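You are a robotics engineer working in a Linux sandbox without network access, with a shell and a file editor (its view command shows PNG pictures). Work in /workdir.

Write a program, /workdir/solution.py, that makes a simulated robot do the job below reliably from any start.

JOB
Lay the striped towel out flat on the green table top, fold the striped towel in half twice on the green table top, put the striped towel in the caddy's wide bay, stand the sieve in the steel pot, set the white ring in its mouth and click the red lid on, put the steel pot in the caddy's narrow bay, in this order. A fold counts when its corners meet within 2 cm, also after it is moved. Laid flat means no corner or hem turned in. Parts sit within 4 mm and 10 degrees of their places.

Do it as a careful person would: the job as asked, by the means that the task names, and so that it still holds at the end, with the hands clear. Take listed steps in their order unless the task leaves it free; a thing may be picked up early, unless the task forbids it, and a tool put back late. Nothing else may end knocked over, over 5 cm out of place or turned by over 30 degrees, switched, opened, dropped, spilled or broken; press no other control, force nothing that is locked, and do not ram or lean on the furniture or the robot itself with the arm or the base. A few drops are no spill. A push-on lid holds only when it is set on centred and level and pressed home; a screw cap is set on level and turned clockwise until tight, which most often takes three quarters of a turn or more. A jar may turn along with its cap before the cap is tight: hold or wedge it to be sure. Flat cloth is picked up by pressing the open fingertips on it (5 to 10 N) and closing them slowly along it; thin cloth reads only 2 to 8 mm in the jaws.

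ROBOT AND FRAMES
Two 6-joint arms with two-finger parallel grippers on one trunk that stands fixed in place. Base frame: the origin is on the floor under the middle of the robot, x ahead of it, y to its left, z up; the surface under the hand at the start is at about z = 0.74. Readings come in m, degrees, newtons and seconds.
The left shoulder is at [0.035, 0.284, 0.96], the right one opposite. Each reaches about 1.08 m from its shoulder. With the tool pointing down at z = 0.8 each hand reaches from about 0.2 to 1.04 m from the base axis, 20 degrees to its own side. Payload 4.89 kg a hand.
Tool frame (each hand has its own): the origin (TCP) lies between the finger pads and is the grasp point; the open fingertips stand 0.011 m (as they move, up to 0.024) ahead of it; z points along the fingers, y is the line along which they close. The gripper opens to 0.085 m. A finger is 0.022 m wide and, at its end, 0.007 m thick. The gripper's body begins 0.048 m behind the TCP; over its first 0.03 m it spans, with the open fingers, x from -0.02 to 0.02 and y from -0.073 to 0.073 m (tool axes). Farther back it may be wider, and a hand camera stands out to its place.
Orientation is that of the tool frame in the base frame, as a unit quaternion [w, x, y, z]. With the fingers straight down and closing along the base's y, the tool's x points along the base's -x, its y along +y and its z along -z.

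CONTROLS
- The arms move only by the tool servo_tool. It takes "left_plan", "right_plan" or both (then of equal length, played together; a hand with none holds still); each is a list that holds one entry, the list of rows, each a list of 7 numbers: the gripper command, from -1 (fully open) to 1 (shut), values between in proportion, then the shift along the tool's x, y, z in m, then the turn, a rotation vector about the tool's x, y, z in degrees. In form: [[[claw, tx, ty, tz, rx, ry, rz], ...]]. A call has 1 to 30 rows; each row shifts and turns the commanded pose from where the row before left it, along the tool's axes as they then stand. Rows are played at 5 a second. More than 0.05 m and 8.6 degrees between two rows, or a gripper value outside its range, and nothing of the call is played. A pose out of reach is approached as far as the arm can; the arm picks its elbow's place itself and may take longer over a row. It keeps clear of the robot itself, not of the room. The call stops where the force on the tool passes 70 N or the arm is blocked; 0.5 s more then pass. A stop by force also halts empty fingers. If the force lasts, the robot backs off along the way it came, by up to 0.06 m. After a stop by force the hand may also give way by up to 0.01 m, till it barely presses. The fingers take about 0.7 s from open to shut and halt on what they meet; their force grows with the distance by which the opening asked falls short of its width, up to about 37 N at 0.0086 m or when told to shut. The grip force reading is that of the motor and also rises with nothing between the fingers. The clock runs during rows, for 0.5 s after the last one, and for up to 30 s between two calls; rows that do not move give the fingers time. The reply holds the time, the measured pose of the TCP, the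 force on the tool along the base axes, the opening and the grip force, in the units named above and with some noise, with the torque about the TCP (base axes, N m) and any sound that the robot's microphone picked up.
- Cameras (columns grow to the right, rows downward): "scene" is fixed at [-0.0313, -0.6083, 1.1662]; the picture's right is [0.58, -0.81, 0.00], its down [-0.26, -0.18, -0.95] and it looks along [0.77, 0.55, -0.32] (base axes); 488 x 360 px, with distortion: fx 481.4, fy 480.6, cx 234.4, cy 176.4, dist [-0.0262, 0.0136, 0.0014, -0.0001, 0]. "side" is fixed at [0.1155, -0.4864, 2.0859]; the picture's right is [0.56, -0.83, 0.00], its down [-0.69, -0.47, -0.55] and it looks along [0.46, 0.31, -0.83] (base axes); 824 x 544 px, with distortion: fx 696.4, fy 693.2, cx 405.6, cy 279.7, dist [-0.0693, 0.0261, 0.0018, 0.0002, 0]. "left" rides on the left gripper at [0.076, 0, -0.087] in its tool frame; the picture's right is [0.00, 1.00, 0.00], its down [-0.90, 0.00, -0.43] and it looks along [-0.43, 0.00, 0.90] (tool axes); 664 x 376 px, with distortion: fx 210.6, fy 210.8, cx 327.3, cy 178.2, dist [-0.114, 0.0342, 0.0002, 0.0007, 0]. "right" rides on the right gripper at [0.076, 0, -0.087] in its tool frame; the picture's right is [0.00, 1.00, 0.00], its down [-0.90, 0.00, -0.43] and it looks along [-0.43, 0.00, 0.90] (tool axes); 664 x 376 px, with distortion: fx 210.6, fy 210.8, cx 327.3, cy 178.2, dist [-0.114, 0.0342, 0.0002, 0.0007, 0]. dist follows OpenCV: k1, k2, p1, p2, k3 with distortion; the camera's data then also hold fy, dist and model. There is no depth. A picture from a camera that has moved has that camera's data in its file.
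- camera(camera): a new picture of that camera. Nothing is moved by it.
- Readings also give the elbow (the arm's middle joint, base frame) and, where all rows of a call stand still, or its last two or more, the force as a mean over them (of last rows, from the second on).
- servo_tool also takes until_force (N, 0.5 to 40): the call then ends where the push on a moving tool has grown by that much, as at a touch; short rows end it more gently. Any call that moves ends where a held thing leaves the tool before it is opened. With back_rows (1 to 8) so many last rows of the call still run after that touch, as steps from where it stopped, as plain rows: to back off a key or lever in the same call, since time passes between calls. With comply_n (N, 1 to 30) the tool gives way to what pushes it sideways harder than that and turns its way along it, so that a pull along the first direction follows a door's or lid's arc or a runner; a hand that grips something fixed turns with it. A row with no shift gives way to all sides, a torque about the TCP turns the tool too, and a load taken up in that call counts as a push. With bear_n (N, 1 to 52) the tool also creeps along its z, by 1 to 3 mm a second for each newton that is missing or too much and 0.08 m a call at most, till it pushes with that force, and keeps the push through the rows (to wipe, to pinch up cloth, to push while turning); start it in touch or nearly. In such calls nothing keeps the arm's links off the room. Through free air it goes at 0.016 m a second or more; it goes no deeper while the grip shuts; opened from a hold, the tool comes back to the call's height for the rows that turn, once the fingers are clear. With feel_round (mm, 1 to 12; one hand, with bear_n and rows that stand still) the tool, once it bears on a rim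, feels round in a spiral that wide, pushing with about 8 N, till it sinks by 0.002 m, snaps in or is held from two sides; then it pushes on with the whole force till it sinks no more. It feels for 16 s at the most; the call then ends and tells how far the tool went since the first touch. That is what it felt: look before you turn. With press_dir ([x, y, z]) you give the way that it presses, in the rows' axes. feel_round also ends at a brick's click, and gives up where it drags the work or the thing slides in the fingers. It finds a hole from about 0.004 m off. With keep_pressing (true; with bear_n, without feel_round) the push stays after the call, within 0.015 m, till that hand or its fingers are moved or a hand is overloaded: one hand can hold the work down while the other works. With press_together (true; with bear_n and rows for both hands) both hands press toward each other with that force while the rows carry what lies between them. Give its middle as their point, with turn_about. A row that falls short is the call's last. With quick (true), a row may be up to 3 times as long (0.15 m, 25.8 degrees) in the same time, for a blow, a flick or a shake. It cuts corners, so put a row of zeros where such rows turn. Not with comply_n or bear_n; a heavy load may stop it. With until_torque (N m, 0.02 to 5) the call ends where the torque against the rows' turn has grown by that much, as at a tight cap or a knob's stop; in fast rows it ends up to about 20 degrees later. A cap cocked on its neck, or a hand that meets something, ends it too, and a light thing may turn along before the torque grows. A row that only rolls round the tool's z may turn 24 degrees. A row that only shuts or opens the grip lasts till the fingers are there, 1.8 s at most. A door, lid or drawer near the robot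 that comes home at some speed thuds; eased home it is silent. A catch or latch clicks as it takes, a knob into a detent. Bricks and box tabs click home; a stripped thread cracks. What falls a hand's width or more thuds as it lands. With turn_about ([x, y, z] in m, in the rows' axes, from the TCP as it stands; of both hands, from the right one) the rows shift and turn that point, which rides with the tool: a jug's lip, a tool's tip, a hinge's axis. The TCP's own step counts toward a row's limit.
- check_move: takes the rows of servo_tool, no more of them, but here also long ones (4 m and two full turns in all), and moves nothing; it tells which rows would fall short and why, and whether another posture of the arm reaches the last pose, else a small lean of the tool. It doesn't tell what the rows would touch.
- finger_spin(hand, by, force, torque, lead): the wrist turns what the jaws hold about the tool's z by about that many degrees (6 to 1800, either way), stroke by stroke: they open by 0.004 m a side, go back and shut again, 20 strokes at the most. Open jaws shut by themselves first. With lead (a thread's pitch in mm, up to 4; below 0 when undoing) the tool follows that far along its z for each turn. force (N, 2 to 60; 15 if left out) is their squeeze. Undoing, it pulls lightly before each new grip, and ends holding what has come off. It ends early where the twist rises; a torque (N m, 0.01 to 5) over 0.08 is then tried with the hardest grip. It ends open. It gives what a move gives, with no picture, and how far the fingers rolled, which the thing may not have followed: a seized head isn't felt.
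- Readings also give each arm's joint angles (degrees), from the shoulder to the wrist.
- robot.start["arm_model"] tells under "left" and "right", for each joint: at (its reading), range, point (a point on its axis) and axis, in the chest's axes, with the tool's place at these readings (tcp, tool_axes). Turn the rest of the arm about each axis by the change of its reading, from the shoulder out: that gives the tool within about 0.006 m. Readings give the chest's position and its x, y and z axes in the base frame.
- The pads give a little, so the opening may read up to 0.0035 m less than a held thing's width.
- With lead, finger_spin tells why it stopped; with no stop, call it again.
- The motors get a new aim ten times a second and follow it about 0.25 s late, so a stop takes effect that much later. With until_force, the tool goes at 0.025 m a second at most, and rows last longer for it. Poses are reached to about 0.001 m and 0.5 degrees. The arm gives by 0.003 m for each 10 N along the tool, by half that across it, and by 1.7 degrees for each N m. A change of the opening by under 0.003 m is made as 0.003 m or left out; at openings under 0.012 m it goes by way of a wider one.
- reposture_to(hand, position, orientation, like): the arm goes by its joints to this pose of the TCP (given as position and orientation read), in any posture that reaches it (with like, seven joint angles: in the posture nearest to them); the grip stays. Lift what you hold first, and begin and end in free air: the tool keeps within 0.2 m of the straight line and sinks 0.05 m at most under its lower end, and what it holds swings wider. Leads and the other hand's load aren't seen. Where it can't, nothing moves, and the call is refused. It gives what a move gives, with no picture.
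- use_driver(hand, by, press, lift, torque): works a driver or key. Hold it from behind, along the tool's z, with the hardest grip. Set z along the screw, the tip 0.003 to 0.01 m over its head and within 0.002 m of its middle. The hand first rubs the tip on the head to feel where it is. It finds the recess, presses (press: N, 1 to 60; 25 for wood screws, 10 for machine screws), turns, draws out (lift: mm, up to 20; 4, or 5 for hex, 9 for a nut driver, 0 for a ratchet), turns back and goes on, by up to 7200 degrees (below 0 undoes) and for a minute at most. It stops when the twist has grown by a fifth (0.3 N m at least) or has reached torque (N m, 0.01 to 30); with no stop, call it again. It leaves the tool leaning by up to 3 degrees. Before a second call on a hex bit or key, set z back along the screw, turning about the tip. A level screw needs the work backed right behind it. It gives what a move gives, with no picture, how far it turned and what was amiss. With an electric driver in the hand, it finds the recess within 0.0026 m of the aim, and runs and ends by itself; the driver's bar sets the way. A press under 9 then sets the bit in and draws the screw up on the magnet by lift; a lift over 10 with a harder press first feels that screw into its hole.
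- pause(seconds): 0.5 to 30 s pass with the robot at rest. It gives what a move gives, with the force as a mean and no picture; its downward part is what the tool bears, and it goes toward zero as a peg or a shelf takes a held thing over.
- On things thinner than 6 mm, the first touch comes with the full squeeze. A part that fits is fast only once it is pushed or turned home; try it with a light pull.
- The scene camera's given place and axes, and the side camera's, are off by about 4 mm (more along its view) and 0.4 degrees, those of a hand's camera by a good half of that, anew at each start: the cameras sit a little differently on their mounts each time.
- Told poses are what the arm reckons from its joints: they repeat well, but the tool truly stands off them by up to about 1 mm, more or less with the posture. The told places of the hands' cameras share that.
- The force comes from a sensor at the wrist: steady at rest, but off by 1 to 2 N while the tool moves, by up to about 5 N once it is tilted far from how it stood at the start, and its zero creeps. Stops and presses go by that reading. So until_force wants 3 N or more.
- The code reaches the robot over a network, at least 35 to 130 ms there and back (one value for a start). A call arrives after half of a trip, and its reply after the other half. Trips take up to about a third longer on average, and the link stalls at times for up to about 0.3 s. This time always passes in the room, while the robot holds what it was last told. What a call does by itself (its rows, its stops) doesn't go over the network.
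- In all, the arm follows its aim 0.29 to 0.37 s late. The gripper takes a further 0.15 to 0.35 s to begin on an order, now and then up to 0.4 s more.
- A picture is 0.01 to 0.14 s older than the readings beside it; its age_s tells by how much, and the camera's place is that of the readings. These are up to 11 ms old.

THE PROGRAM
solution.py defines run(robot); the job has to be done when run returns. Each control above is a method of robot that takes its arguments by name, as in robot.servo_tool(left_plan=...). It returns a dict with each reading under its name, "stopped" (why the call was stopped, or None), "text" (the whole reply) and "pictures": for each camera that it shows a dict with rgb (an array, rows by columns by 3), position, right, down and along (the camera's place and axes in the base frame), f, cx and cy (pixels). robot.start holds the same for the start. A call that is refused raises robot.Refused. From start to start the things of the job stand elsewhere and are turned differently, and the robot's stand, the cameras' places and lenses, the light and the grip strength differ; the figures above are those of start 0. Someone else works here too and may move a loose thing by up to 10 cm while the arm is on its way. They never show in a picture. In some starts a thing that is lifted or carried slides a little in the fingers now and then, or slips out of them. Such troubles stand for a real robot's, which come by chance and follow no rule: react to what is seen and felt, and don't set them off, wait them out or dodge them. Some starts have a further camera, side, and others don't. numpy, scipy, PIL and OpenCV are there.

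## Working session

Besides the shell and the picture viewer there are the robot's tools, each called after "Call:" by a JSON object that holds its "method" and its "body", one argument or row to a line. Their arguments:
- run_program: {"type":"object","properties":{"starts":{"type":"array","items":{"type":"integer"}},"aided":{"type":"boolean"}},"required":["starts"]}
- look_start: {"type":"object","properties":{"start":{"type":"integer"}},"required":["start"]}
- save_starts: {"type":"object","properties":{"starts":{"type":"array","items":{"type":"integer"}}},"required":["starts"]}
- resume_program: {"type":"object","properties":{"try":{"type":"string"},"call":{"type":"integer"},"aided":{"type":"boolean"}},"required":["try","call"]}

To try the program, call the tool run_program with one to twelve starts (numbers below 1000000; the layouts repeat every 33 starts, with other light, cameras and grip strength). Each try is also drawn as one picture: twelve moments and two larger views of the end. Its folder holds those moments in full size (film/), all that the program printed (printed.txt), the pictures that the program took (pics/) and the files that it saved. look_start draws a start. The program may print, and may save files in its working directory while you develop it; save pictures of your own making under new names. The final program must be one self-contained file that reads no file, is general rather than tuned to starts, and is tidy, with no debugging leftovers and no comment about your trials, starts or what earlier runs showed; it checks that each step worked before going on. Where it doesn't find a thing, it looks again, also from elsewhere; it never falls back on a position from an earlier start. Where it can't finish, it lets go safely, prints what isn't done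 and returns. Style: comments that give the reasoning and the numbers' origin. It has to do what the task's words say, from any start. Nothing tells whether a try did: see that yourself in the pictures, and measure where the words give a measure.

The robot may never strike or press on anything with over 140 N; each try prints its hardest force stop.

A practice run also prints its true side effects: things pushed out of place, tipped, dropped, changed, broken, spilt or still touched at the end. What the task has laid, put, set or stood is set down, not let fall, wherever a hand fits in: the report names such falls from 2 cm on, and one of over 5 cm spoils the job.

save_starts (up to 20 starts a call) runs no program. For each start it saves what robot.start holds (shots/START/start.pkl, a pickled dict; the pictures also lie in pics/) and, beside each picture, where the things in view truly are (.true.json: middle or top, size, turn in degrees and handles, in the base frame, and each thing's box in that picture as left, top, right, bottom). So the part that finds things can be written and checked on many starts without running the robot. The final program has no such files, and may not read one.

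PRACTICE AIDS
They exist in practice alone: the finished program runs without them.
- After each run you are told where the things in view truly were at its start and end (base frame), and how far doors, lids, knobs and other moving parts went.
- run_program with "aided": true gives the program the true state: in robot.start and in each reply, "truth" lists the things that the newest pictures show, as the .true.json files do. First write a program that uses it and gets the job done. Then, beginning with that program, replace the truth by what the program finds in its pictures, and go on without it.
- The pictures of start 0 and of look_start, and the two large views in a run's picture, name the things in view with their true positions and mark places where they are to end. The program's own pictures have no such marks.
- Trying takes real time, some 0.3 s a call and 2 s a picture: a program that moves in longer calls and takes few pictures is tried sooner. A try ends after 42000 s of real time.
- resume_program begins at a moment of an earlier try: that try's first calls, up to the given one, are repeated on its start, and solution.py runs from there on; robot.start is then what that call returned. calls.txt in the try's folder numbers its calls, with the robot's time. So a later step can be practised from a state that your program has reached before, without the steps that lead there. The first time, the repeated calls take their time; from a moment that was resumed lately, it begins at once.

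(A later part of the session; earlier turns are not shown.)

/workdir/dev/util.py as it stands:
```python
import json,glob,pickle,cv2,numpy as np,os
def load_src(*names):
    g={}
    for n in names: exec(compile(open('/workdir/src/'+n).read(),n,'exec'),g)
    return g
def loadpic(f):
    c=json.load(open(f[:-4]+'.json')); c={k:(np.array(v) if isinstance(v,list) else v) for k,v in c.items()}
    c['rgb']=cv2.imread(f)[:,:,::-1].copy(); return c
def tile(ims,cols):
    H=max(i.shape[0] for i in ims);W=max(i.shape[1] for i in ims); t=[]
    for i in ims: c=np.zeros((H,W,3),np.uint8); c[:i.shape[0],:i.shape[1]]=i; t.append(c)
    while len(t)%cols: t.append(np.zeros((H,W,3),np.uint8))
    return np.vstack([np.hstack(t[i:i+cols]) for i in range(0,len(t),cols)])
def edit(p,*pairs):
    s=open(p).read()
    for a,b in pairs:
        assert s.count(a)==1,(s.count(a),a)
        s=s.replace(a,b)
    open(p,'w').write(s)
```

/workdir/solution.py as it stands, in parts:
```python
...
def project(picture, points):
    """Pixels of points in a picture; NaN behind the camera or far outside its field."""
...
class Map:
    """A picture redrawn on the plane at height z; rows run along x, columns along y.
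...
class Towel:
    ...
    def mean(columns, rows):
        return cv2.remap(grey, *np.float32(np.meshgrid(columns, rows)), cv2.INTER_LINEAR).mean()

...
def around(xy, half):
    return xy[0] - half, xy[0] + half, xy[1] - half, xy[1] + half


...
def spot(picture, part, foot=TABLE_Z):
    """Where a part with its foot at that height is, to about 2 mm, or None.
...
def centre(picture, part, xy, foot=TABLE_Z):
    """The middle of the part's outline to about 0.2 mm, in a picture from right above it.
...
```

Call:
{"method": "run_program", "body": {
  "starts": [342,343,344,345,346,347,348,349,350,351,352,353],
  "aided": false
}}

```text
start 342: the program ran to its end; ended at 337 s after 186 calls; force stops 0; side effects: none; picture: runs/038_start342/film.png
truly, at the start (base frame, m): striped towel middle [0.899, 0.276, 0.76], its own corners [[0.785, 0.215, 0.763], [0.846, 0.284, 0.741], [1.017, 0.368, 0.741], [0.942, 0.212, 0.746]], 22% lying open; green table top top [0.875, 0.2, 0.74], turned -90.0 degrees; caddy's wide bay top [0.905, -0.163, 0.745], turned -90.0 degrees; steel pot middle [0.728, -0.068, 0.768], turned -144.0 degrees; brass sieve middle [0.688, -0.161, 0.764], turned 74.0 degrees; splash ring middle [0.673, -0.23, 0.747], turned 97.0 degrees; washer lid middle [0.699, -0.32, 0.75], turned -58.0 degrees; caddy's narrow bay top [0.905, -0.29, 0.745], turned -90.0 degrees
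truly, at the end (base frame, m): striped towel middle [0.909, -0.154, 0.749], its own corners [[0.808, -0.09, 0.755], [0.808, -0.094, 0.752], [0.806, -0.093, 0.75], [0.806, -0.095, 0.746]], 26% lying open; green table top top [0.875, 0.2, 0.74], turned -90.0 degrees; caddy's wide bay top [0.905, -0.163, 0.745], turned -90.0 degrees; steel pot middle [0.9, -0.291, 0.773], turned -144.0 degrees; brass sieve middle [0.9, -0.291, 0.773], turned 76.0 degrees; splash ring middle [0.901, -0.291, 0.802], turned 97.0 degrees; washer lid middle [0.9, -0.291, 0.802], turned -57.0 degrees; caddy's narrow bay top [0.905, -0.29, 0.745], turned -90.0 degrees; folded yellow t-shirt middle [0.808, 0.598, 0.77], turned -89.0 degrees; folded yellow t-shirt middle [0.803, 0.602, 0.75], turned -91.0 degrees; wooden caddy middle [0.905, -0.2, 0.756], turned -90.0 degrees; door lever middle [0.489, 0.822, 1.021], turned to -0.0 degrees (shut 0.0, open 40.0)
truly, parts that move: door lever turns from 0 (shut) to 40 (open) degrees: -0 at the start, -0 to -0 on the way, -0 at the end
The job is done.

start 343: the program ran to its end; ended at 326 s after 187 calls; force stops 0; side effects: none; picture: runs/038_start343/film.png
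truly, at the start (base frame, m): striped towel middle [0.903, 0.219, 0.758], its own corners [[0.786, 0.174, 0.768], [0.857, 0.221, 0.741], [1.005, 0.266, 0.748], [0.89, 0.315, 0.741]], 24% lying open; green table top top [0.875, 0.15, 0.74], turned -90.0 degrees; caddy's wide bay top [0.905, -0.213, 0.745], turned -90.0 degrees; steel pot middle [0.733, -0.17, 0.768], turned 85.0 degrees; brass sieve middle [0.722, -0.25, 0.764], turned -172.0 degrees; splash ring middle [0.646, -0.184, 0.747], turned -39.0 degrees; washer lid middle [0.682, -0.362, 0.75], turned -2.0 degrees; caddy's narrow bay top [0.905, -0.34, 0.745], turned -90.0 degrees
truly, at the end (base frame, m): striped towel middle [0.906, -0.207, 0.749], its own corners [[0.807, -0.146, 0.746], [0.808, -0.146, 0.748], [0.802, -0.145, 0.749], [0.803, -0.144, 0.751]], 26% lying open; green table top top [0.875, 0.15, 0.74], turned -90.0 degrees; caddy's wide bay top [0.905, -0.213, 0.745], turned -90.0 degrees; steel pot middle [0.902, -0.342, 0.773], turned 84.0 degrees; brass sieve middle [0.902, -0.342, 0.773], turned -174.0 degrees; splash ring middle [0.903, -0.342, 0.802], turned -39.0 degrees; washer lid middle [0.902, -0.342, 0.802], turned -2.0 degrees; caddy's narrow bay top [0.905, -0.34, 0.745], turned -90.0 degrees; folded yellow t-shirt middle [0.808, 0.548, 0.77], turned -89.0 degrees; folded yellow t-shirt middle [0.803, 0.552, 0.75], turned -91.0 degrees; door lever middle [0.489, 0.772, 1.021], turned to -0.0 degrees (shut 0.0, open 40.0); wooden caddy middle [0.905, -0.25, 0.756], turned -90.0 degrees
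truly, parts that move: door lever turns from 0 (shut) to 40 (open) degrees: -0 at the start, -0 to -0 on the way, -0 at the end
The job is done.

start 344: the program ran to its end; ended at 256 s after 141 calls; force stops 0; side effects: none; picture: runs/038_start344/film.png
truly, at the start (base frame, m): striped towel middle [0.906, 0.208, 0.758], its own corners [[0.772, 0.193, 0.773], [0.868, 0.216, 0.741], [1.013, 0.286, 0.741], [0.92, 0.109, 0.741]], 25% lying open; green table top top [0.875, 0.2, 0.74], turned -90.0 degrees; caddy's wide bay top [0.905, -0.163, 0.745], turned -90.0 degrees; steel pot middle [0.653, -0.066, 0.768], turned 9.0 degrees; brass sieve middle [0.659, -0.139, 0.764], turned 169.0 degrees; splash ring middle [0.731, -0.073, 0.747], turned 84.0 degrees; washer lid middle [0.684, -0.224, 0.75], turned -122.0 degrees; caddy's narrow bay top [0.905, -0.29, 0.745], turned -90.0 degrees
truly, at the end (base frame, m): striped towel middle [0.909, -0.152, 0.748], its own corners [[0.806, -0.093, 0.75], [0.807, -0.095, 0.749], [0.808, -0.092, 0.747], [0.804, -0.095, 0.746]], 26% lying open; green table top top [0.875, 0.2, 0.74], turned -90.0 degrees; caddy's wide bay top [0.905, -0.163, 0.745], turned -90.0 degrees; steel pot middle [0.652, -0.064, 0.768], turned 21.0 degrees; brass sieve middle [0.653, -0.063, 0.768], turned 109.0 degrees; splash ring middle [0.731, -0.073, 0.747], turned 84.0 degrees; washer lid middle [0.684, -0.224, 0.75], turned -122.0 degrees; caddy's narrow bay top [0.905, -0.29, 0.745], turned -90.0 degrees; folded yellow t-shirt middle [0.808, 0.598, 0.77], turned -89.0 degrees; folded yellow t-shirt middle [0.803, 0.602, 0.75], turned -91.0 degrees; wooden caddy middle [0.905, -0.2, 0.756], turned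 -90.0 degrees; door lever middle [0.489, 0.822, 1.021], turned to -0.0 degrees (shut 0.0, open 40.0)
truly, parts that move: door lever turns from 0 (shut) to 40 (open) degrees: -0 at the start, -0 to -0 on the way, -0 at the end
Stopped, as the sieve wasn't found standing on the table. Not done: putting the pot together; putting the pot in the narrow bay

start 345: the program ran to its end; ended at 340 s after 190 calls; force stops 0; side effects: none; picture: runs/038_start345/film.png
truly, at the start (base frame, m): striped towel middle [0.906, 0.158, 0.758], its own corners [[0.771, 0.143, 0.773], [0.868, 0.166, 0.741], [1.013, 0.236, 0.741], [0.919, 0.059, 0.741]], 25% lying open; green table top top [0.875, 0.15, 0.74], turned -90.0 degrees; caddy's wide bay top [0.905, -0.213, 0.745], turned -90.0 degrees; steel pot middle [0.682, -0.151, 0.768], turned 83.0 degrees; brass sieve middle [0.717, -0.22, 0.764], turned -166.0 degrees; splash ring middle [0.708, -0.293, 0.747], turned -40.0 degrees; washer lid middle [0.681, -0.392, 0.75], turned -157.0 degrees; caddy's narrow bay top [0.905, -0.34, 0.745], turned -90.0 degrees; wooden caddy middle [0.905, -0.25, 0.756], turned -90.0 degrees
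truly, at the end (base frame, m): striped towel middle [0.907, -0.208, 0.749], its own corners [[0.807, -0.145, 0.755], [0.807, -0.145, 0.749], [0.803, -0.148, 0.747], [0.805, -0.148, 0.746]], 26% lying open; green table top top [0.875, 0.15, 0.74], turned -90.0 degrees; caddy's wide bay top [0.905, -0.213, 0.745], turned -90.0 degrees; steel pot middle [0.907, -0.34, 0.773], turned 83.0 degrees; brass sieve middle [0.907, -0.341, 0.773], turned -168.0 degrees; splash ring middle [0.907, -0.34, 0.802], turned -41.0 degrees; washer lid middle [0.907, -0.34, 0.802], turned -157.0 degrees; caddy's narrow bay top [0.905, -0.34, 0.745], turned -90.0 degrees; folded yellow t-shirt middle [0.808, 0.548, 0.77], turned -89.0 degrees; folded yellow t-shirt middle [0.803, 0.552, 0.75], turned -91.0 degrees; door lever middle [0.489, 0.772, 1.021], turned to -0.0 degrees (shut 0.0, open 40.0); wooden caddy middle [0.905, -0.25, 0.756], turned -90.0 degrees
truly, parts that move: door lever turns from 0 (shut) to 40 (open) degrees: -0 at the start, -0 to -0 on the way, -0 at the end
The job is done.

start 346: the program ran to its end; ended at 352 s after 199 calls; force stops 0; side effects: none; picture: runs/038_start346/film.png
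truly, at the start (base frame, m): striped towel middle [0.852, 0.172, 0.762], its own corners [[0.741, 0.129, 0.749], [0.813, 0.181, 0.741], [0.977, 0.252, 0.741], [0.858, 0.241, 0.741]], 20% lying open; green table top top [0.875, 0.15, 0.74], turned -90.0 degrees; caddy's wide bay top [0.905, -0.213, 0.745], turned -90.0 degrees; steel pot middle [0.709, -0.12, 0.768], turned 140.0 degrees; brass sieve middle [0.723, -0.205, 0.764], turned 48.0 degrees; splash ring middle [0.659, -0.348, 0.747], turned 145.0 degrees; washer lid middle [0.644, -0.24, 0.75], turned -13.0 degrees; caddy's narrow bay top [0.905, -0.34, 0.745], turned -90.0 degrees; wooden caddy middle [0.905, -0.25, 0.756], turned -90.0 degrees
truly, at the end (base frame, m): striped towel middle [0.905, -0.207, 0.749], its own corners [[0.805, -0.149, 0.748], [0.807, -0.146, 0.748], [0.797, -0.146, 0.752], [0.802, -0.145, 0.753]], 26% lying open; green table top top [0.875, 0.15, 0.74], turned -90.0 degrees; caddy's wide bay top [0.905, -0.213, 0.745], turned -90.0 degrees; steel pot middle [0.904, -0.341, 0.773], turned 140.0 degrees; brass sieve middle [0.904, -0.341, 0.773], turned 49.0 degrees; splash ring middle [0.904, -0.341, 0.802], turned 144.0 degrees; washer lid middle [0.904, -0.341, 0.802], turned -13.0 degrees; caddy's narrow bay top [0.905, -0.34, 0.745], turned -90.0 degrees; folded yellow t-shirt middle [0.808, 0.548, 0.77], turned -89.0 degrees; folded yellow t-shirt middle [0.803, 0.552, 0.75], turned -91.0 degrees; door lever middle [0.489, 0.772, 1.021], turned to -0.0 degrees (shut 0.0, open 40.0); wooden caddy middle [0.905, -0.25, 0.756], turned -90.0 degrees
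truly, parts that move: door lever turns from 0 (shut) to 40 (open) degrees: -0 at the start, -0 to -0 on the way, -0 at the end
The job is done.

start 347: the program ran to its end; ended at 396 s after 214 calls; force stops 0; side effects: none; picture: runs/038_start347/film.png
truly, at the start (base frame, m): striped towel middle [0.906, 0.158, 0.758], its own corners [[0.771, 0.143, 0.773], [0.868, 0.166, 0.741], [1.013, 0.237, 0.741], [0.919, 0.06, 0.741]], 25% lying open; green table top top [0.875, 0.15, 0.74], turned -90.0 degrees; caddy's wide bay top [0.905, -0.213, 0.745], turned -90.0 degrees; steel pot middle [0.723, -0.157, 0.768], turned 53.0 degrees; brass sieve middle [0.682, -0.291, 0.764], turned -166.0 degrees; splash ring middle [0.635, -0.144, 0.747], turned -111.0 degrees; washer lid middle [0.665, -0.364, 0.75], turned 88.0 degrees; caddy's narrow bay top [0.905, -0.34, 0.745], turned -90.0 degrees; wooden caddy middle [0.905, -0.25, 0.756], turned -90.0 degrees
truly, at the end (base frame, m): striped towel middle [0.903, -0.21, 0.749], its own corners [[0.802, -0.147, 0.747], [0.804, -0.147, 0.746], [0.804, -0.144, 0.75], [0.802, -0.147, 0.749]], 26% lying open; green table top top [0.875, 0.15, 0.74], turned -90.0 degrees; caddy's wide bay top [0.905, -0.213, 0.745], turned -90.0 degrees; steel pot middle [0.901, -0.341, 0.773], turned 52.0 degrees; brass sieve middle [0.902, -0.34, 0.773], turned -166.0 degrees; splash ring middle [0.902, -0.341, 0.802], turned -112.0 degrees; washer lid middle [0.901, -0.341, 0.802], turned 88.0 degrees; caddy's narrow bay top [0.905, -0.34, 0.745], turned -90.0 degrees; folded yellow t-shirt middle [0.808, 0.548, 0.77], turned -89.0 degrees; folded yellow t-shirt middle [0.803, 0.552, 0.75], turned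 -91.0 degrees; door lever middle [0.489, 0.772, 1.021], turned to -0.0 degrees (shut 0.0, open 40.0); wooden caddy middle [0.905, -0.25, 0.756], turned -90.0 degrees
truly, parts that move: door lever turns from 0 (shut) to 40 (open) degrees: -0 at the start, -0 to -0 on the way, -0 at the end
The job is done.

start 348: the program ran to its end; ended at 345 s after 187 calls; force stops 0; side effects: none; picture: runs/038_start348/film.png
truly, at the start (base frame, m): striped towel middle [0.898, 0.148, 0.761], its own corners [[0.793, 0.101, 0.756], [0.859, 0.155, 0.741], [0.994, 0.243, 0.741], [0.903, 0.234, 0.741]], 21% lying open; green table top top [0.925, 0.15, 0.74], turned -90.0 degrees; caddy's wide bay top [0.955, -0.213, 0.745], turned -90.0 degrees; steel pot middle [0.766, -0.176, 0.768], turned -94.0 degrees; brass sieve middle [0.723, -0.299, 0.764], turned -86.0 degrees; splash ring middle [0.698, -0.17, 0.747], turned 175.0 degrees; washer lid middle [0.721, -0.372, 0.75], turned -142.0 degrees; caddy's narrow bay top [0.955, -0.34, 0.745], turned -90.0 degrees; folded yellow t-shirt middle [0.858, 0.548, 0.77], turned -89.0 degrees; folded yellow t-shirt middle [0.853, 0.552, 0.75], turned -91.0 degrees
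truly, at the end (base frame, m): striped towel middle [0.952, -0.207, 0.749], its own corners [[0.848, -0.143, 0.75], [0.853, -0.141, 0.751], [0.849, -0.145, 0.747], [0.852, -0.146, 0.749]], 26% lying open; green table top top [0.925, 0.15, 0.74], turned -90.0 degrees; caddy's wide bay top [0.955, -0.213, 0.745], turned -90.0 degrees; steel pot middle [0.952, -0.342, 0.773], turned -96.0 degrees; brass sieve middle [0.952, -0.342, 0.773], turned -85.0 degrees; splash ring middle [0.952, -0.342, 0.802], turned 176.0 degrees; washer lid middle [0.952, -0.342, 0.802], turned -142.0 degrees; caddy's narrow bay top [0.955, -0.34, 0.745], turned -90.0 degrees; door lever middle [0.539, 0.772, 1.021], turned to -0.0 degrees (shut 0.0, open 40.0); folded yellow t-shirt middle [0.858, 0.548, 0.77], turned -89.0 degrees; folded yellow t-shirt middle [0.853, 0.552, 0.75], turned -91.0 degrees; wooden caddy middle [0.955, -0.25, 0.756], turned -90.0 degrees
truly, parts that move: door lever turns from 0 (shut) to 40 (open) degrees: -0 at the start, -0 to -0 on the way, -0 at the end
The job is done.

start 349: the program ran to its end; ended at 362 s after 190 calls; force stops 0; side effects: none; picture: runs/038_start349/film.png
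truly, at the start (base frame, m): striped towel middle [0.912, 0.129, 0.76], its own corners [[0.805, 0.078, 0.76], [0.864, 0.156, 0.741], [1.026, 0.213, 0.741], [0.962, 0.033, 0.741]], 23% lying open; green table top top [0.925, 0.15, 0.74], turned -90.0 degrees; caddy's wide bay top [0.955, -0.213, 0.745], turned -90.0 degrees; steel pot middle [0.73, -0.153, 0.768], turned 56.0 degrees; brass sieve middle [0.706, -0.264, 0.764], turned -107.0 degrees; splash ring middle [0.771, -0.26, 0.747], turned 179.0 degrees; washer lid middle [0.735, -0.356, 0.75], turned -16.0 degrees; caddy's narrow bay top [0.955, -0.34, 0.745], turned -90.0 degrees
truly, at the end (base frame, m): striped towel middle [0.957, -0.208, 0.749], its own corners [[0.855, -0.147, 0.748], [0.857, -0.148, 0.749], [0.852, -0.145, 0.751], [0.857, -0.143, 0.751]], 26% lying open; green table top top [0.925, 0.15, 0.74], turned -90.0 degrees; caddy's wide bay top [0.955, -0.213, 0.745], turned -90.0 degrees; steel pot middle [0.955, -0.34, 0.773], turned 52.0 degrees; brass sieve middle [0.955, -0.34, 0.773], turned -112.0 degrees; splash ring middle [0.954, -0.34, 0.802], turned 174.0 degrees; washer lid middle [0.955, -0.34, 0.802], turned -16.0 degrees; caddy's narrow bay top [0.955, -0.34, 0.745], turned -90.0 degrees; door lever middle [0.539, 0.772, 1.021], turned to -0.0 degrees (shut 0.0, open 40.0); folded yellow t-shirt middle [0.858, 0.548, 0.77], turned -89.0 degrees; folded yellow t-shirt middle [0.853, 0.552, 0.75], turned -91.0 degrees; wooden caddy middle [0.955, -0.25, 0.756], turned -90.0 degrees
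truly, parts that move: door lever turns from 0 (shut) to 40 (open) degrees: -0 at the start, -0 to -0 on the way, -0 at the end
The job is done.

start 350: the program ran to its end; ended at 340 s after 185 calls; force stops 0; side effects: none; picture: runs/038_start350/film.png
truly, at the start (base frame, m): striped towel middle [0.941, 0.216, 0.761], its own corners [[0.826, 0.185, 0.758], [0.906, 0.213, 0.741], [1.053, 0.289, 0.741], [0.925, 0.3, 0.741]], 23% lying open; green table top top [0.875, 0.15, 0.74], turned -90.0 degrees; caddy's wide bay top [0.905, -0.213, 0.745], turned -90.0 degrees; steel pot middle [0.714, -0.12, 0.768], turned 45.0 degrees; brass sieve middle [0.716, -0.279, 0.764], turned -159.0 degrees; splash ring middle [0.705, -0.203, 0.747], turned -54.0 degrees; washer lid middle [0.651, -0.368, 0.75], turned 74.0 degrees; caddy's narrow bay top [0.905, -0.34, 0.745], turned -90.0 degrees; wooden caddy middle [0.905, -0.25, 0.756], turned -90.0 degrees
truly, at the end (base frame, m): striped towel middle [0.906, -0.206, 0.749], its own corners [[0.801, -0.144, 0.75], [0.806, -0.14, 0.751], [0.805, -0.144, 0.746], [0.804, -0.146, 0.748]], 26% lying open; green table top top [0.875, 0.15, 0.74], turned -90.0 degrees; caddy's wide bay top [0.905, -0.213, 0.745], turned -90.0 degrees; steel pot middle [0.903, -0.342, 0.773], turned 40.0 degrees; brass sieve middle [0.904, -0.341, 0.773], turned -160.0 degrees; splash ring middle [0.903, -0.341, 0.802], turned -56.0 degrees; washer lid middle [0.903, -0.342, 0.802], turned 74.0 degrees; caddy's narrow bay top [0.905, -0.34, 0.745], turned -90.0 degrees; folded yellow t-shirt middle [0.808, 0.548, 0.77], turned -89.0 degrees; folded yellow t-shirt middle [0.803, 0.552, 0.75], turned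 -91.0 degrees; door lever middle [0.489, 0.772, 1.021], turned to -0.0 degrees (shut 0.0, open 40.0); wooden caddy middle [0.905, -0.25, 0.756], turned -90.0 degrees
truly, parts that move: door lever turns from 0 (shut) to 40 (open) degrees: -0 at the start, -0 to -0 on the way, -0 at the end
The job is done.

start 351: the program ran to its end; ended at 328 s after 184 calls; force stops 0; side effects: none; picture: runs/038_start351/film.png
truly, at the start (base frame, m): striped towel middle [0.858, 0.152, 0.761], its own corners [[0.752, 0.105, 0.766], [0.814, 0.167, 0.741], [0.984, 0.227, 0.741], [0.87, 0.057, 0.741]], 22% lying open; green table top top [0.875, 0.15, 0.74], turned -90.0 degrees; caddy's wide bay top [0.905, -0.213, 0.745], turned -90.0 degrees; steel pot middle [0.723, -0.163, 0.768], turned 32.0 degrees; brass sieve middle [0.649, -0.128, 0.764], turned -122.0 degrees; splash ring middle [0.668, -0.247, 0.747], turned 4.0 degrees; washer lid middle [0.719, -0.361, 0.75], turned -111.0 degrees; caddy's narrow bay top [0.905, -0.34, 0.745], turned -90.0 degrees; wooden caddy middle [0.905, -0.25, 0.756], turned -90.0 degrees
truly, at the end (base frame, m): striped towel middle [0.908, -0.207, 0.749], its own corners [[0.807, -0.147, 0.756], [0.808, -0.147, 0.75], [0.805, -0.146, 0.748], [0.806, -0.146, 0.746]], 26% lying open; green table top top [0.875, 0.15, 0.74], turned -90.0 degrees; caddy's wide bay top [0.905, -0.213, 0.745], turned -90.0 degrees; steel pot middle [0.906, -0.342, 0.773], turned 35.0 degrees; brass sieve middle [0.905, -0.343, 0.773], turned -116.0 degrees; splash ring middle [0.906, -0.342, 0.802], turned 3.0 degrees; washer lid middle [0.906, -0.342, 0.802], turned -111.0 degrees; caddy's narrow bay top [0.905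, -0.34, 0.745], turned -90.0 degrees; folded yellow t-shirt middle [0.808, 0.548, 0.77], turned -89.0 degrees; folded yellow t-shirt middle [0.803, 0.552, 0.75], turned -91.0 degrees; door lever middle [0.489, 0.772, 1.021], turned to -0.0 degrees (shut 0.0, open 40.0); wooden caddy middle [0.905, -0.25, 0.756], turned -90.0 degrees
truly, parts that move: door lever turns from 0 (shut) to 40 (open) degrees: -0 at the start, -0 to -0 on the way, -0 at the end
The job is done.

start 352: the program ran to its end; ended at 354 s after 196 calls; force stops 0; side effects: none; picture: runs/038_start352/film.png
truly, at the start (base frame, m): striped towel middle [0.962, 0.22, 0.76], its own corners [[0.85, 0.17, 0.755], [0.915, 0.236, 0.741], [1.085, 0.286, 0.741], [0.989, 0.128, 0.741]], 22% lying open; green table top top [0.925, 0.15, 0.74], turned -90.0 degrees; caddy's wide bay top [0.955, -0.213, 0.745], turned -90.0 degrees; steel pot middle [0.704, -0.271, 0.768], turned 83.0 degrees; brass sieve middle [0.769, -0.15, 0.764], turned -84.0 degrees; splash ring middle [0.775, -0.273, 0.747], turned 178.0 degrees; washer lid middle [0.762, -0.373, 0.75], turned 129.0 degrees; caddy's narrow bay top [0.955, -0.34, 0.745], turned -90.0 degrees
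truly, at the end (base frame, m): striped towel middle [0.954, -0.209, 0.749], its own corners [[0.853, -0.147, 0.746], [0.853, -0.149, 0.748], [0.852, -0.144, 0.756], [0.858, -0.143, 0.756]], 26% lying open; green table top top [0.925, 0.15, 0.74], turned -90.0 degrees; caddy's wide bay top [0.955, -0.213, 0.745], turned -90.0 degrees; steel pot middle [0.952, -0.341, 0.773], turned 82.0 degrees; brass sieve middle [0.952, -0.342, 0.773], turned -82.0 degrees; splash ring middle [0.952, -0.34, 0.802], turned 179.0 degrees; washer lid middle [0.952, -0.341, 0.803], turned 132.0 degrees; caddy's narrow bay top [0.955, -0.34, 0.745], turned -90.0 degrees; door lever middle [0.539, 0.772, 1.021], turned to -0.0 degrees (shut 0.0, open 40.0); folded yellow t-shirt middle [0.858, 0.548, 0.77], turned -89.0 degrees; folded yellow t-shirt middle [0.853, 0.552, 0.75], turned -91.0 degrees; wooden caddy middle [0.955, -0.25, 0.756], turned -90.0 degrees
truly, parts that move: door lever turns from 0 (shut) to 40 (open) degrees: -0 at the start, -0 to -0 on the way, -0 at the end
The job is done.

start 353: the program ran to its end; ended at 422 s after 220 calls; force stops 0; side effects: none; picture: runs/038_start353/film.png
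truly, at the start (base frame, m): striped towel middle [0.906, 0.158, 0.758], its own corners [[0.771, 0.143, 0.773], [0.868, 0.166, 0.741], [1.013, 0.237, 0.741], [0.919, 0.06, 0.741]], 25% lying open; green table top top [0.875, 0.15, 0.74], turned -90.0 degrees; caddy's wide bay top [0.905, -0.213, 0.745], turned -90.0 degrees; steel pot middle [0.729, -0.134, 0.768], turned 160.0 degrees; brass sieve middle [0.645, -0.118, 0.764], turned 64.0 degrees; splash ring middle [0.667, -0.21, 0.747], turned -167.0 degrees; washer lid middle [0.71, -0.356, 0.75], turned -158.0 degrees; caddy's narrow bay top [0.905, -0.34, 0.745], turned -90.0 degrees; wooden caddy middle [0.905, -0.25, 0.756], turned -90.0 degrees
truly, at the end (base frame, m): striped towel middle [0.905, -0.208, 0.749], its own corners [[0.806, -0.14, 0.749], [0.809, -0.141, 0.75], [0.803, -0.145, 0.747], [0.803, -0.144, 0.749]], 26% lying open; green table top top [0.875, 0.15, 0.74], turned -90.0 degrees; caddy's wide bay top [0.905, -0.212, 0.745], turned -90.0 degrees; steel pot middle [0.905, -0.339, 0.773], turned 164.0 degrees; brass sieve middle [0.906, -0.34, 0.773], turned 69.0 degrees; splash ring middle [0.905, -0.338, 0.802], turned -160.0 degrees; washer lid middle [0.905, -0.339, 0.802], turned -157.0 degrees; caddy's narrow bay top [0.905, -0.34, 0.745], turned -90.0 degrees; folded yellow t-shirt middle [0.808, 0.548, 0.77], turned -89.0 degrees; folded yellow t-shirt middle [0.803, 0.552, 0.75], turned -91.0 degrees; door lever middle [0.489, 0.772, 1.021], turned to -0.0 degrees (shut 0.0, open 40.0); wooden caddy middle [0.905, -0.25, 0.756], turned -90.0 degrees
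truly, parts that move: door lever turns from 0 (shut) to 40 (open) degrees: -0 at the start, -0 to -0 on the way, -0 at the end
The job is done.
```

```bash
cd /workdir; tail -32 runs/038_start344/calls.txt | tr '\n' ';'; ls runs/038_start344/pics | grep png | tail -12
```

```text
110 221.1 s servo_tool;111 221.2 s camera;112 222.5 s servo_tool;113 222.6 s camera;114 224.1 s servo_tool;115 224.1 s camera;116 226.5 s servo_tool;117 226.6 s camera;118 229.6 s servo_tool;119 229.7 s camera;120 230.9 s servo_tool;121 230.9 s camera;122 233.1 s servo_tool;123 234.3 s servo_tool;124 236.3 s servo_tool;125 238.2 s servo_tool;126 238.3 s camera;127 239.7 s servo_tool;128 241.1 s servo_tool;129 242.4 s servo_tool;130 242.5 s camera;131 244.7 s servo_tool;132 244.8 s camera;133 246.8 s servo_tool;134 246.9 s camera;135 249.0 s servo_tool;136 249.1 s camera;137 251.2 s servo_tool;138 251.3 s camera;139 253.5 s servo_tool;140 253.5 s camera;141 256.1 s servo_tool;140_right.png
142_right.png
144_right.png
147_right.png
149_right.png
154_right.png
159_right.png
161_right.png
163_right.png
165_right.png
167_right.png
169_right.png
```

```bash
cd /workdir; python3 - <<'E'
import sys; sys.path.insert(0,'dev'); sys.path.insert(0,'.')
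from util import *
import solution as S
ims=[]
for n in (144,149,154,159,161):
    p=loadpic(f'runs/038_start344/pics/{n}_right.png'); print(n,p['position'])
    uv=S.project(p,[0.653,-0.064,0.79]).astype(int)
    im=p['rgb'][:,:,::-1]; u,v=np.clip(uv[0],50,610),np.clip(uv[1],50,320)
    ims.append(cv2.resize(im[v-50:v+50,u-50:u+50],None,fx=4,fy=4,interpolation=cv2.INTER_CUBIC))
    if n==159:
        xy=S.centre(p,S.POT,S.spot(p,S.POT)); print(xy)
        k=S.Map(p,.74+.004+.049,S.around(xy,0.012),0.001); np.set_printoptions(linewidth=200); print((k.warm*100).astype(int)); print((k.light*100).astype(int)[8:16])
cv2.imwrite('dev/m.png',tile(ims,5))
E
```

```text
144 [ 0.6516 -0.0652  0.9735]
149 [ 0.6575 -0.1387  0.9236]
154 [ 0.651  -0.0666  0.9736]
159 [ 0.6564 -0.1387  0.9253]
[ 0.64963666 -0.06167179]
[[103 108 113 119 126 134 137 133 131 130 131 130 132 134 131 117  80  39  19  13  12  11  11  11  11]
 [112 118 123 127 136 139 139 137 136 136 135 134 137 139 137 121  80  39  19  13  12  11  11  12  12]
 [110 120 131 139 148 146 145 147 147 146 143 139 138 141 142 126  82  38  19  14  11  11  11  12  12]
 [ 96 105 120 134 147 150 149 151 160 160 153 144 138 140 143 131  84  38  20  14  12  11  11  12  13]
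 [ 85  94 109 122 138 149 151 152 164 165 158 149 144 141 140 130  90  44  22  14  13  12  13  13  13]
 [ 81  90 107 114 125 143 146 144 150 156 156 151 149 147 143 131 100  59  33  20  17  16  17  16  14]
 [ 83  95 120 134 129 142 139 138 143 150 160 165 168 164 157 146 118  80  52  37  31  28  27  25  23]
 [ 84  97 121 147 142 155 158 161 165 176 177 168 167 159 152 152 137 105  79  65  60  57  56  56  56]
 [ 84  94 116 140 152 173 192 208 207 182 149 133 131 130 130 135 143 143 130 116 111 110 111 112 113]
 [ 87  99 123 146 159 174 197 213 186 161 144 140 145 147 145 141 140 145 157 163 153 150 151 155 159]
 [101 118 151 175 196 207 218 184 135 137 151 153 155 156 153 147 138 132 145 167 169 162 161 163 167]
 [152 173 196 206 213 227 214 152 111 121 154 161 156 155 154 150 141 133 135 155 170 163 160 160 162]
 [182 200 213 212 209 228 213 143 107 121 159 165 156 153 152 149 143 138 133 150 170 167 161 155 154]
 [216 231 234 224 218 238 220 148 111 127 163 165 154 151 151 149 143 139 134 149 170 164 159 152 150]
 [215 221 237 240 241 254 232 160 119 130 158 161 155 153 150 148 140 132 130 147 165 159 152 150 148]
 [158 173 219 251 254 257 250 189 132 129 149 156 155 154 150 146 135 122 123 144 160 156 149 147 144]
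 [136 157 192 230 238 242 253 207 138 125 139 149 152 151 146 139 132 125 131 149 152 148 147 144 138]
 [152 167 174 185 201 216 231 226 177 152 139 139 144 145 139 137 143 152 158 156 147 143 142 139 134]
 [141 147 145 150 165 177 186 205 213 203 171 153 146 147 144 147 162 170 159 149 144 141 139 137 136]
 [123 125 123 139 149 148 157 178 179 178 188 184 168 170 168 165 162 159 148 143 143 142 141 140 138]
 [128 129 131 136 140 139 149 168 164 159 168 170 162 162 158 154 153 151 145 141 142 141 140 135 131]
 [126 129 134 140 139 136 147 158 152 153 157 158 154 149 144 146 147 148 145 140 141 138 136 135 133]
 [127 129 128 131 133 143 149 152 151 153 152 152 152 146 141 145 145 143 139 137 136 135 133 132 132]
 [140 141 135 135 143 158 156 157 160 159 151 147 146 143 141 143 143 142 138 135 136 134 133 131 128]
 [144 145 137 140 150 159 156 158 163 160 154 148 145 142 141 140 140 143 140 137 137 133 132 130 128]]
[[-149 -162 -185 -192 -187 -190 -193 -194 -182 -146 -102  -75  -63  -57  -58  -70  -91 -111 -118 -118 -118 -119 -121 -122 -122]
 [-146 -154 -168 -175 -175 -178 -184 -177 -143 -107  -81  -67  -64  -64  -63  -65  -74  -92 -118 -133 -133 -132 -133 -135 -137]
 [-154 -165 -180 -185 -191 -195 -191 -135  -75  -65  -73  -72  -71  -70  -68  -65  -63  -70  -97 -127 -137 -135 -135 -136 -138]
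 [-175 -187 -193 -192 -194 -200 -178  -90  -28  -33  -65  -75  -72  -70  -67  -64  -60  -62  -80 -112 -133 -133 -132 -132 -134]
 [-159 -173 -182 -181 -179 -188 -163  -72  -13  -25  -65  -76  -72  -68  -65  -61  -58  -60  -72 -102 -129 -132 -129 -127 -127]
 [-156 -168 -177 -175 -172 -180 -158  -72  -17  -30  -67  -76  -70  -65  -62  -59  -56  -58  -68  -97 -126 -130 -127 -124 -123]
 [-151 -160 -174 -179 -180 -185 -164  -87  -32  -38  -65  -72  -68  -65  -61  -57  -52  -52  -64  -96 -123 -125 -123 -121 -119]
 [-129 -143 -170 -185 -186 -186 -177 -118  -54  -43  -61  -69  -67  -65  -60  -55  -49  -47  -64  -99 -121 -123 -119 -117 -116]]
161 [ 0.6794 -0.2202  1.0587]
```

View /workdir/dev/m.png

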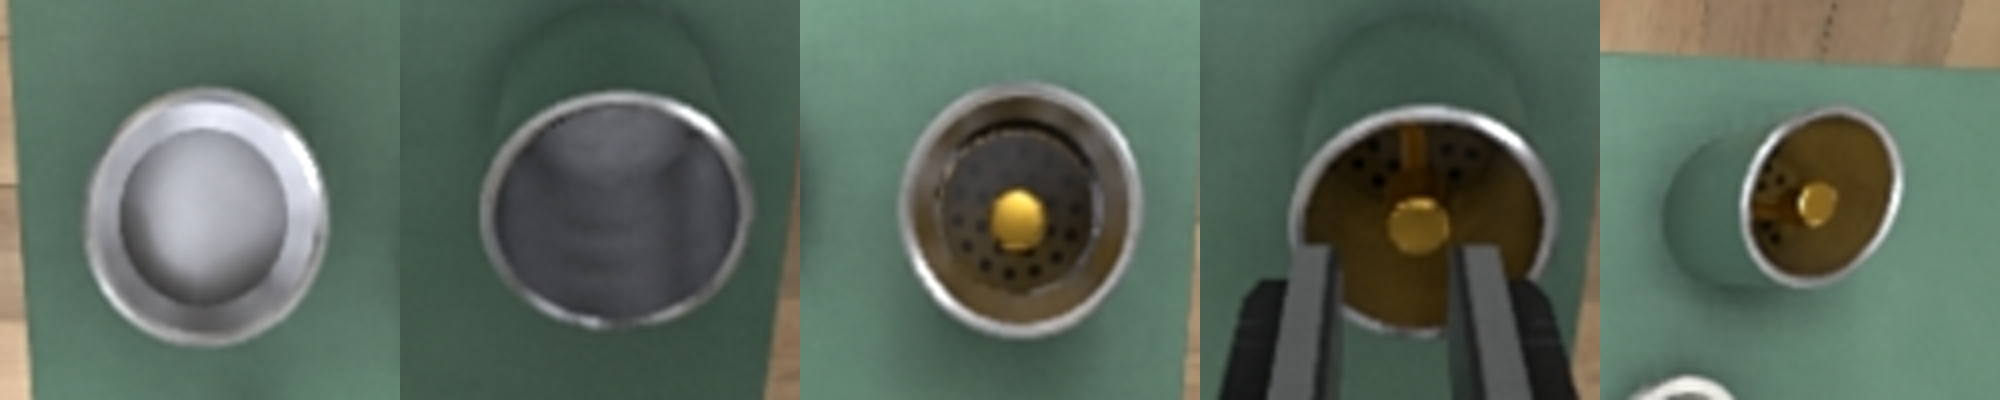

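```bash
cd /workdir; python3 - <<'E'
import sys; sys.path.insert(0,'dev'); sys.path.insert(0,'.')
from util import *
import solution as S
d='runs/038_start344'
cams=[l.split() for l in open(d+'/calls.txt') if 'camera' in l]
pics=sorted(f for f in glob.glob(d+'/pics/*.png') if '/000_' not in f)
print(len(cams),len(pics))
for c,f in list(zip(cams,pics))[-18:]: print(c,f[-13:],loadpic(f)['position'])
p=loadpic(d+'/pics/154_right.png')
xy=S.spot(p,S.POT); print(xy)
xy=S.centre(p,S.POT,xy); print(xy)
k=S.Map(p,.74+.004+.049,S.around(xy,0.006),0.0005); print((k.warm>0.27).mean())
E
sed -n 100,112p runs/038_start344/calls.txt
```

```text
36 36
['87', '169.8', 's', 'camera'] /110_left.png [0.6614 0.1903 1.0671]
['89', '171.5', 's', 'camera'] /112_left.png [0.6647 0.1234 0.8202]
['95', '186.1', 's', 'camera'] /119_left.png [0.6631 0.1496 1.0662]
['98', '189.6', 's', 'camera'] 122_right.png [ 0.7757 -0.2014  1.1176]
['100', '191.8', 's', 'camera'] 124_right.png [0.677  0.2277 0.9063]
['111', '221.2', 's', 'camera'] 138_right.png [ 0.8037 -0.1998  1.1172]
['113', '222.6', 's', 'camera'] 140_right.png [ 0.8037 -0.1996  1.117 ]
['115', '224.1', 's', 'camera'] 142_right.png [ 0.6793 -0.2206  1.057 ]
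['117', '226.6', 's', 'camera'] 144_right.png [ 0.6516 -0.0652  0.9735]
['119', '229.7', 's', 'camera'] 147_right.png [ 0.6524 -0.0677  0.9734]
['121', '230.9', 's', 'camera'] 149_right.png [ 0.6575 -0.1387  0.9236]
['126', '238.3', 's', 'camera'] 154_right.png [ 0.651  -0.0666  0.9736]
['130', '242.5', 's', 'camera'] 159_right.png [ 0.6564 -0.1387  0.9253]
['132', '244.8', 's', 'camera'] 161_right.png [ 0.6794 -0.2202  1.0587]
['134', '246.9', 's', 'camera'] 163_right.png [ 0.6987 -0.0198  1.0583]
['136', '249.1', 's', 'camera'] 165_right.png [ 0.6591 -0.3505  1.0585]
['138', '251.3', 's', 'camera'] 167_right.png [ 0.7997 -0.1997  1.0582]
['140', '253.5', 's', 'camera'] 169_right.png [0.7552 0.133  1.0264]
[ 0.6495 -0.0621]
[ 0.64941208 -0.06193271]
0.9744
100 191.8 s camera
101 193.4 s servo_tool
102 195.5 s servo_tool
103 196.7 s servo_tool
104 198.4 s servo_tool
105 200.8 s servo_tool
106 203.9 s servo_tool
107 210.5 s servo_tool
108 216.0 s servo_tool
109 218.8 s servo_tool
110 221.1 s servo_tool
111 221.2 s camera
112 222.5 s servo_tool
```

```bash
cd /workdir; ls runs/038_start344 runs/038_start344/film; cat runs/038_start344/pics/154_right.json | head -40 | tr -d '\n '; python3 - <<'E'
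import sys; sys.path.insert(0,'dev')
from util import *
d='runs/038_start344/pics/'
cv2.imwrite('dev/m.png',tile([cv2.imread(d+f'{n}_right.png') for n in (147,149,154,159)],2))
E
```

```text
runs/038_start344:
calls.txt
film
film.png
pics
printed.txt
solution.py

runs/038_start344/film:
00_0s.png
01_23s.png
02_42s.png
03_59s.png
04_78s.png
05_97s.png
06_114s.png
07_138s.png
08_167s.png
09_193s.png
10_230s.png
11_256s.png
{"position":[0.651,-0.0666,0.9736],"right":[-1.0,0.0004,0.0021],"down":[0.0012,0.9023,0.431],"along":[-0.0017,0.431,-0.9023],"f":210.6,"cx":327.3,"cy":178.2,"fy":210.8,"dist":[-0.114,0.0342,0.0002,0.0007,0],"model":"radial","age_s":0.035}
```

View /workdir/dev/m.png

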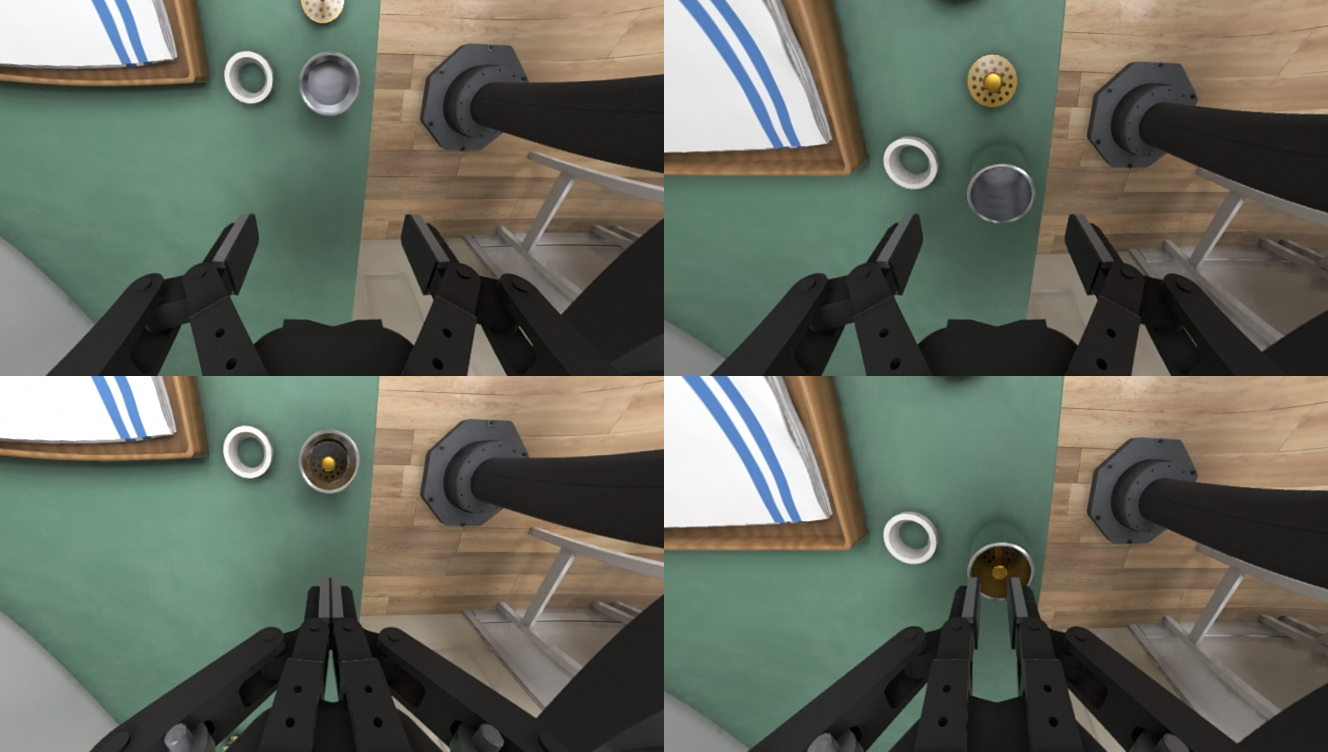

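```bash
cd /workdir; cat > solution.py <<'E'
def run(robot):
    print(robot.start["text"][:1500])
E
```

```text
(no output)
```

Call:
{"method": "resume_program", "body": {
  "try": "038_start344",
  "call": 125
}}

```text
start 344: the program ran to its end; ended at 238 s after 0 calls; force stops 0; side effects: none; picture: runs/039_start344/film.png
truly, at the start (base frame, m): striped towel middle [0.906, 0.208, 0.758], its own corners [[0.772, 0.193, 0.773], [0.868, 0.216, 0.741], [1.013, 0.286, 0.741], [0.92, 0.109, 0.741]], 25% lying open; green table top top [0.875, 0.2, 0.74], turned -90.0 degrees; caddy's wide bay top [0.905, -0.163, 0.745], turned -90.0 degrees; steel pot middle [0.653, -0.066, 0.768], turned 9.0 degrees; brass sieve middle [0.659, -0.139, 0.764], turned 169.0 degrees; splash ring middle [0.731, -0.073, 0.747], turned 84.0 degrees; washer lid middle [0.684, -0.224, 0.75], turned -122.0 degrees; caddy's narrow bay top [0.905, -0.29, 0.745], turned -90.0 degrees
truly, at the end (base frame, m): striped towel middle [0.909, -0.152, 0.748], its own corners [[0.806, -0.093, 0.75], [0.807, -0.095, 0.749], [0.808, -0.092, 0.747], [0.804, -0.095, 0.746]], 26% lying open; green table top top [0.875, 0.2, 0.74], turned -90.0 degrees; caddy's wide bay top [0.905, -0.163, 0.745], turned -90.0 degrees; steel pot middle [0.652, -0.064, 0.768], turned 21.0 degrees; brass sieve middle [0.653, -0.063, 0.768], turned 109.0 degrees; splash ring middle [0.731, -0.073, 0.747], turned 84.0 degrees; washer lid middle [0.684, -0.224, 0.75], turned -122.0 degrees; caddy's narrow bay top [0.905, -0.29, 0.745], turned -90.0 degrees; wooden caddy middle [0.905, -0.2, 0.756], turned -90.0 degrees; folded yellow t-shirt middle [0.808, 0.598, 0.77], turned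 -89.0 degrees; folded yellow t-shirt middle [0.803, 0.602, 0.75], turned -91.0 degrees; door lever middle [0.489, 0.822, 1.021], turned to -0.0 degrees (shut 0.0, open 40.0)
truly, parts that move: door lever turns from 0 (shut) to 40 (open) degrees: -0 at the start, -0 to -0 on the way, -0 at the end
time_s: 238.2
left_position: [0.5985, 0.42, 1.0194]
left_orientation: [0.0, 0.0, 1.0, 0.001]
left_ft_force: [0.3, 0.3, 0.0]
left_torque: [-0.05, 0.04, 0.01]
left_gripper_width: 0.0853
left_gripper_force: 0.0
left_joint angles: [-14.3, 6.6, 0.0, 101.3, 107.9, 90.2, -14.3]
left_elbow: [0.1089, 0.425, 1.382]
right_position: [0.6517, 0.0089, 0.8879]
right_orientation: [0.0, -0.707, 0.707, 0.0]
right_ft_force: [-0.1, 0.3, 1.1]
right_torque: [-0.05, -0.03, 0.01]
right_gripper_width: 0.0
right_gripper_force: 21.5
right_joint angles: [25.3, 38.1, 0.0, 76.6, 114.8, 89.9, -64.7]
right_elbow: [0.2939, -0.3011, 1.2941]
right joints allow a turn about the tool's z of: [240.0, -110.0]
chest position: [0.0001, 0.0, 0.9599]
chest axes: [[1.0, 0.0001, 0.0], [-0.0001, 1.0, -0.0001], [0.0, 0.0001, 1.0]]
stopped in row 7 (right hand): the held thing left the tool; the commanded pose is now the measured one
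```

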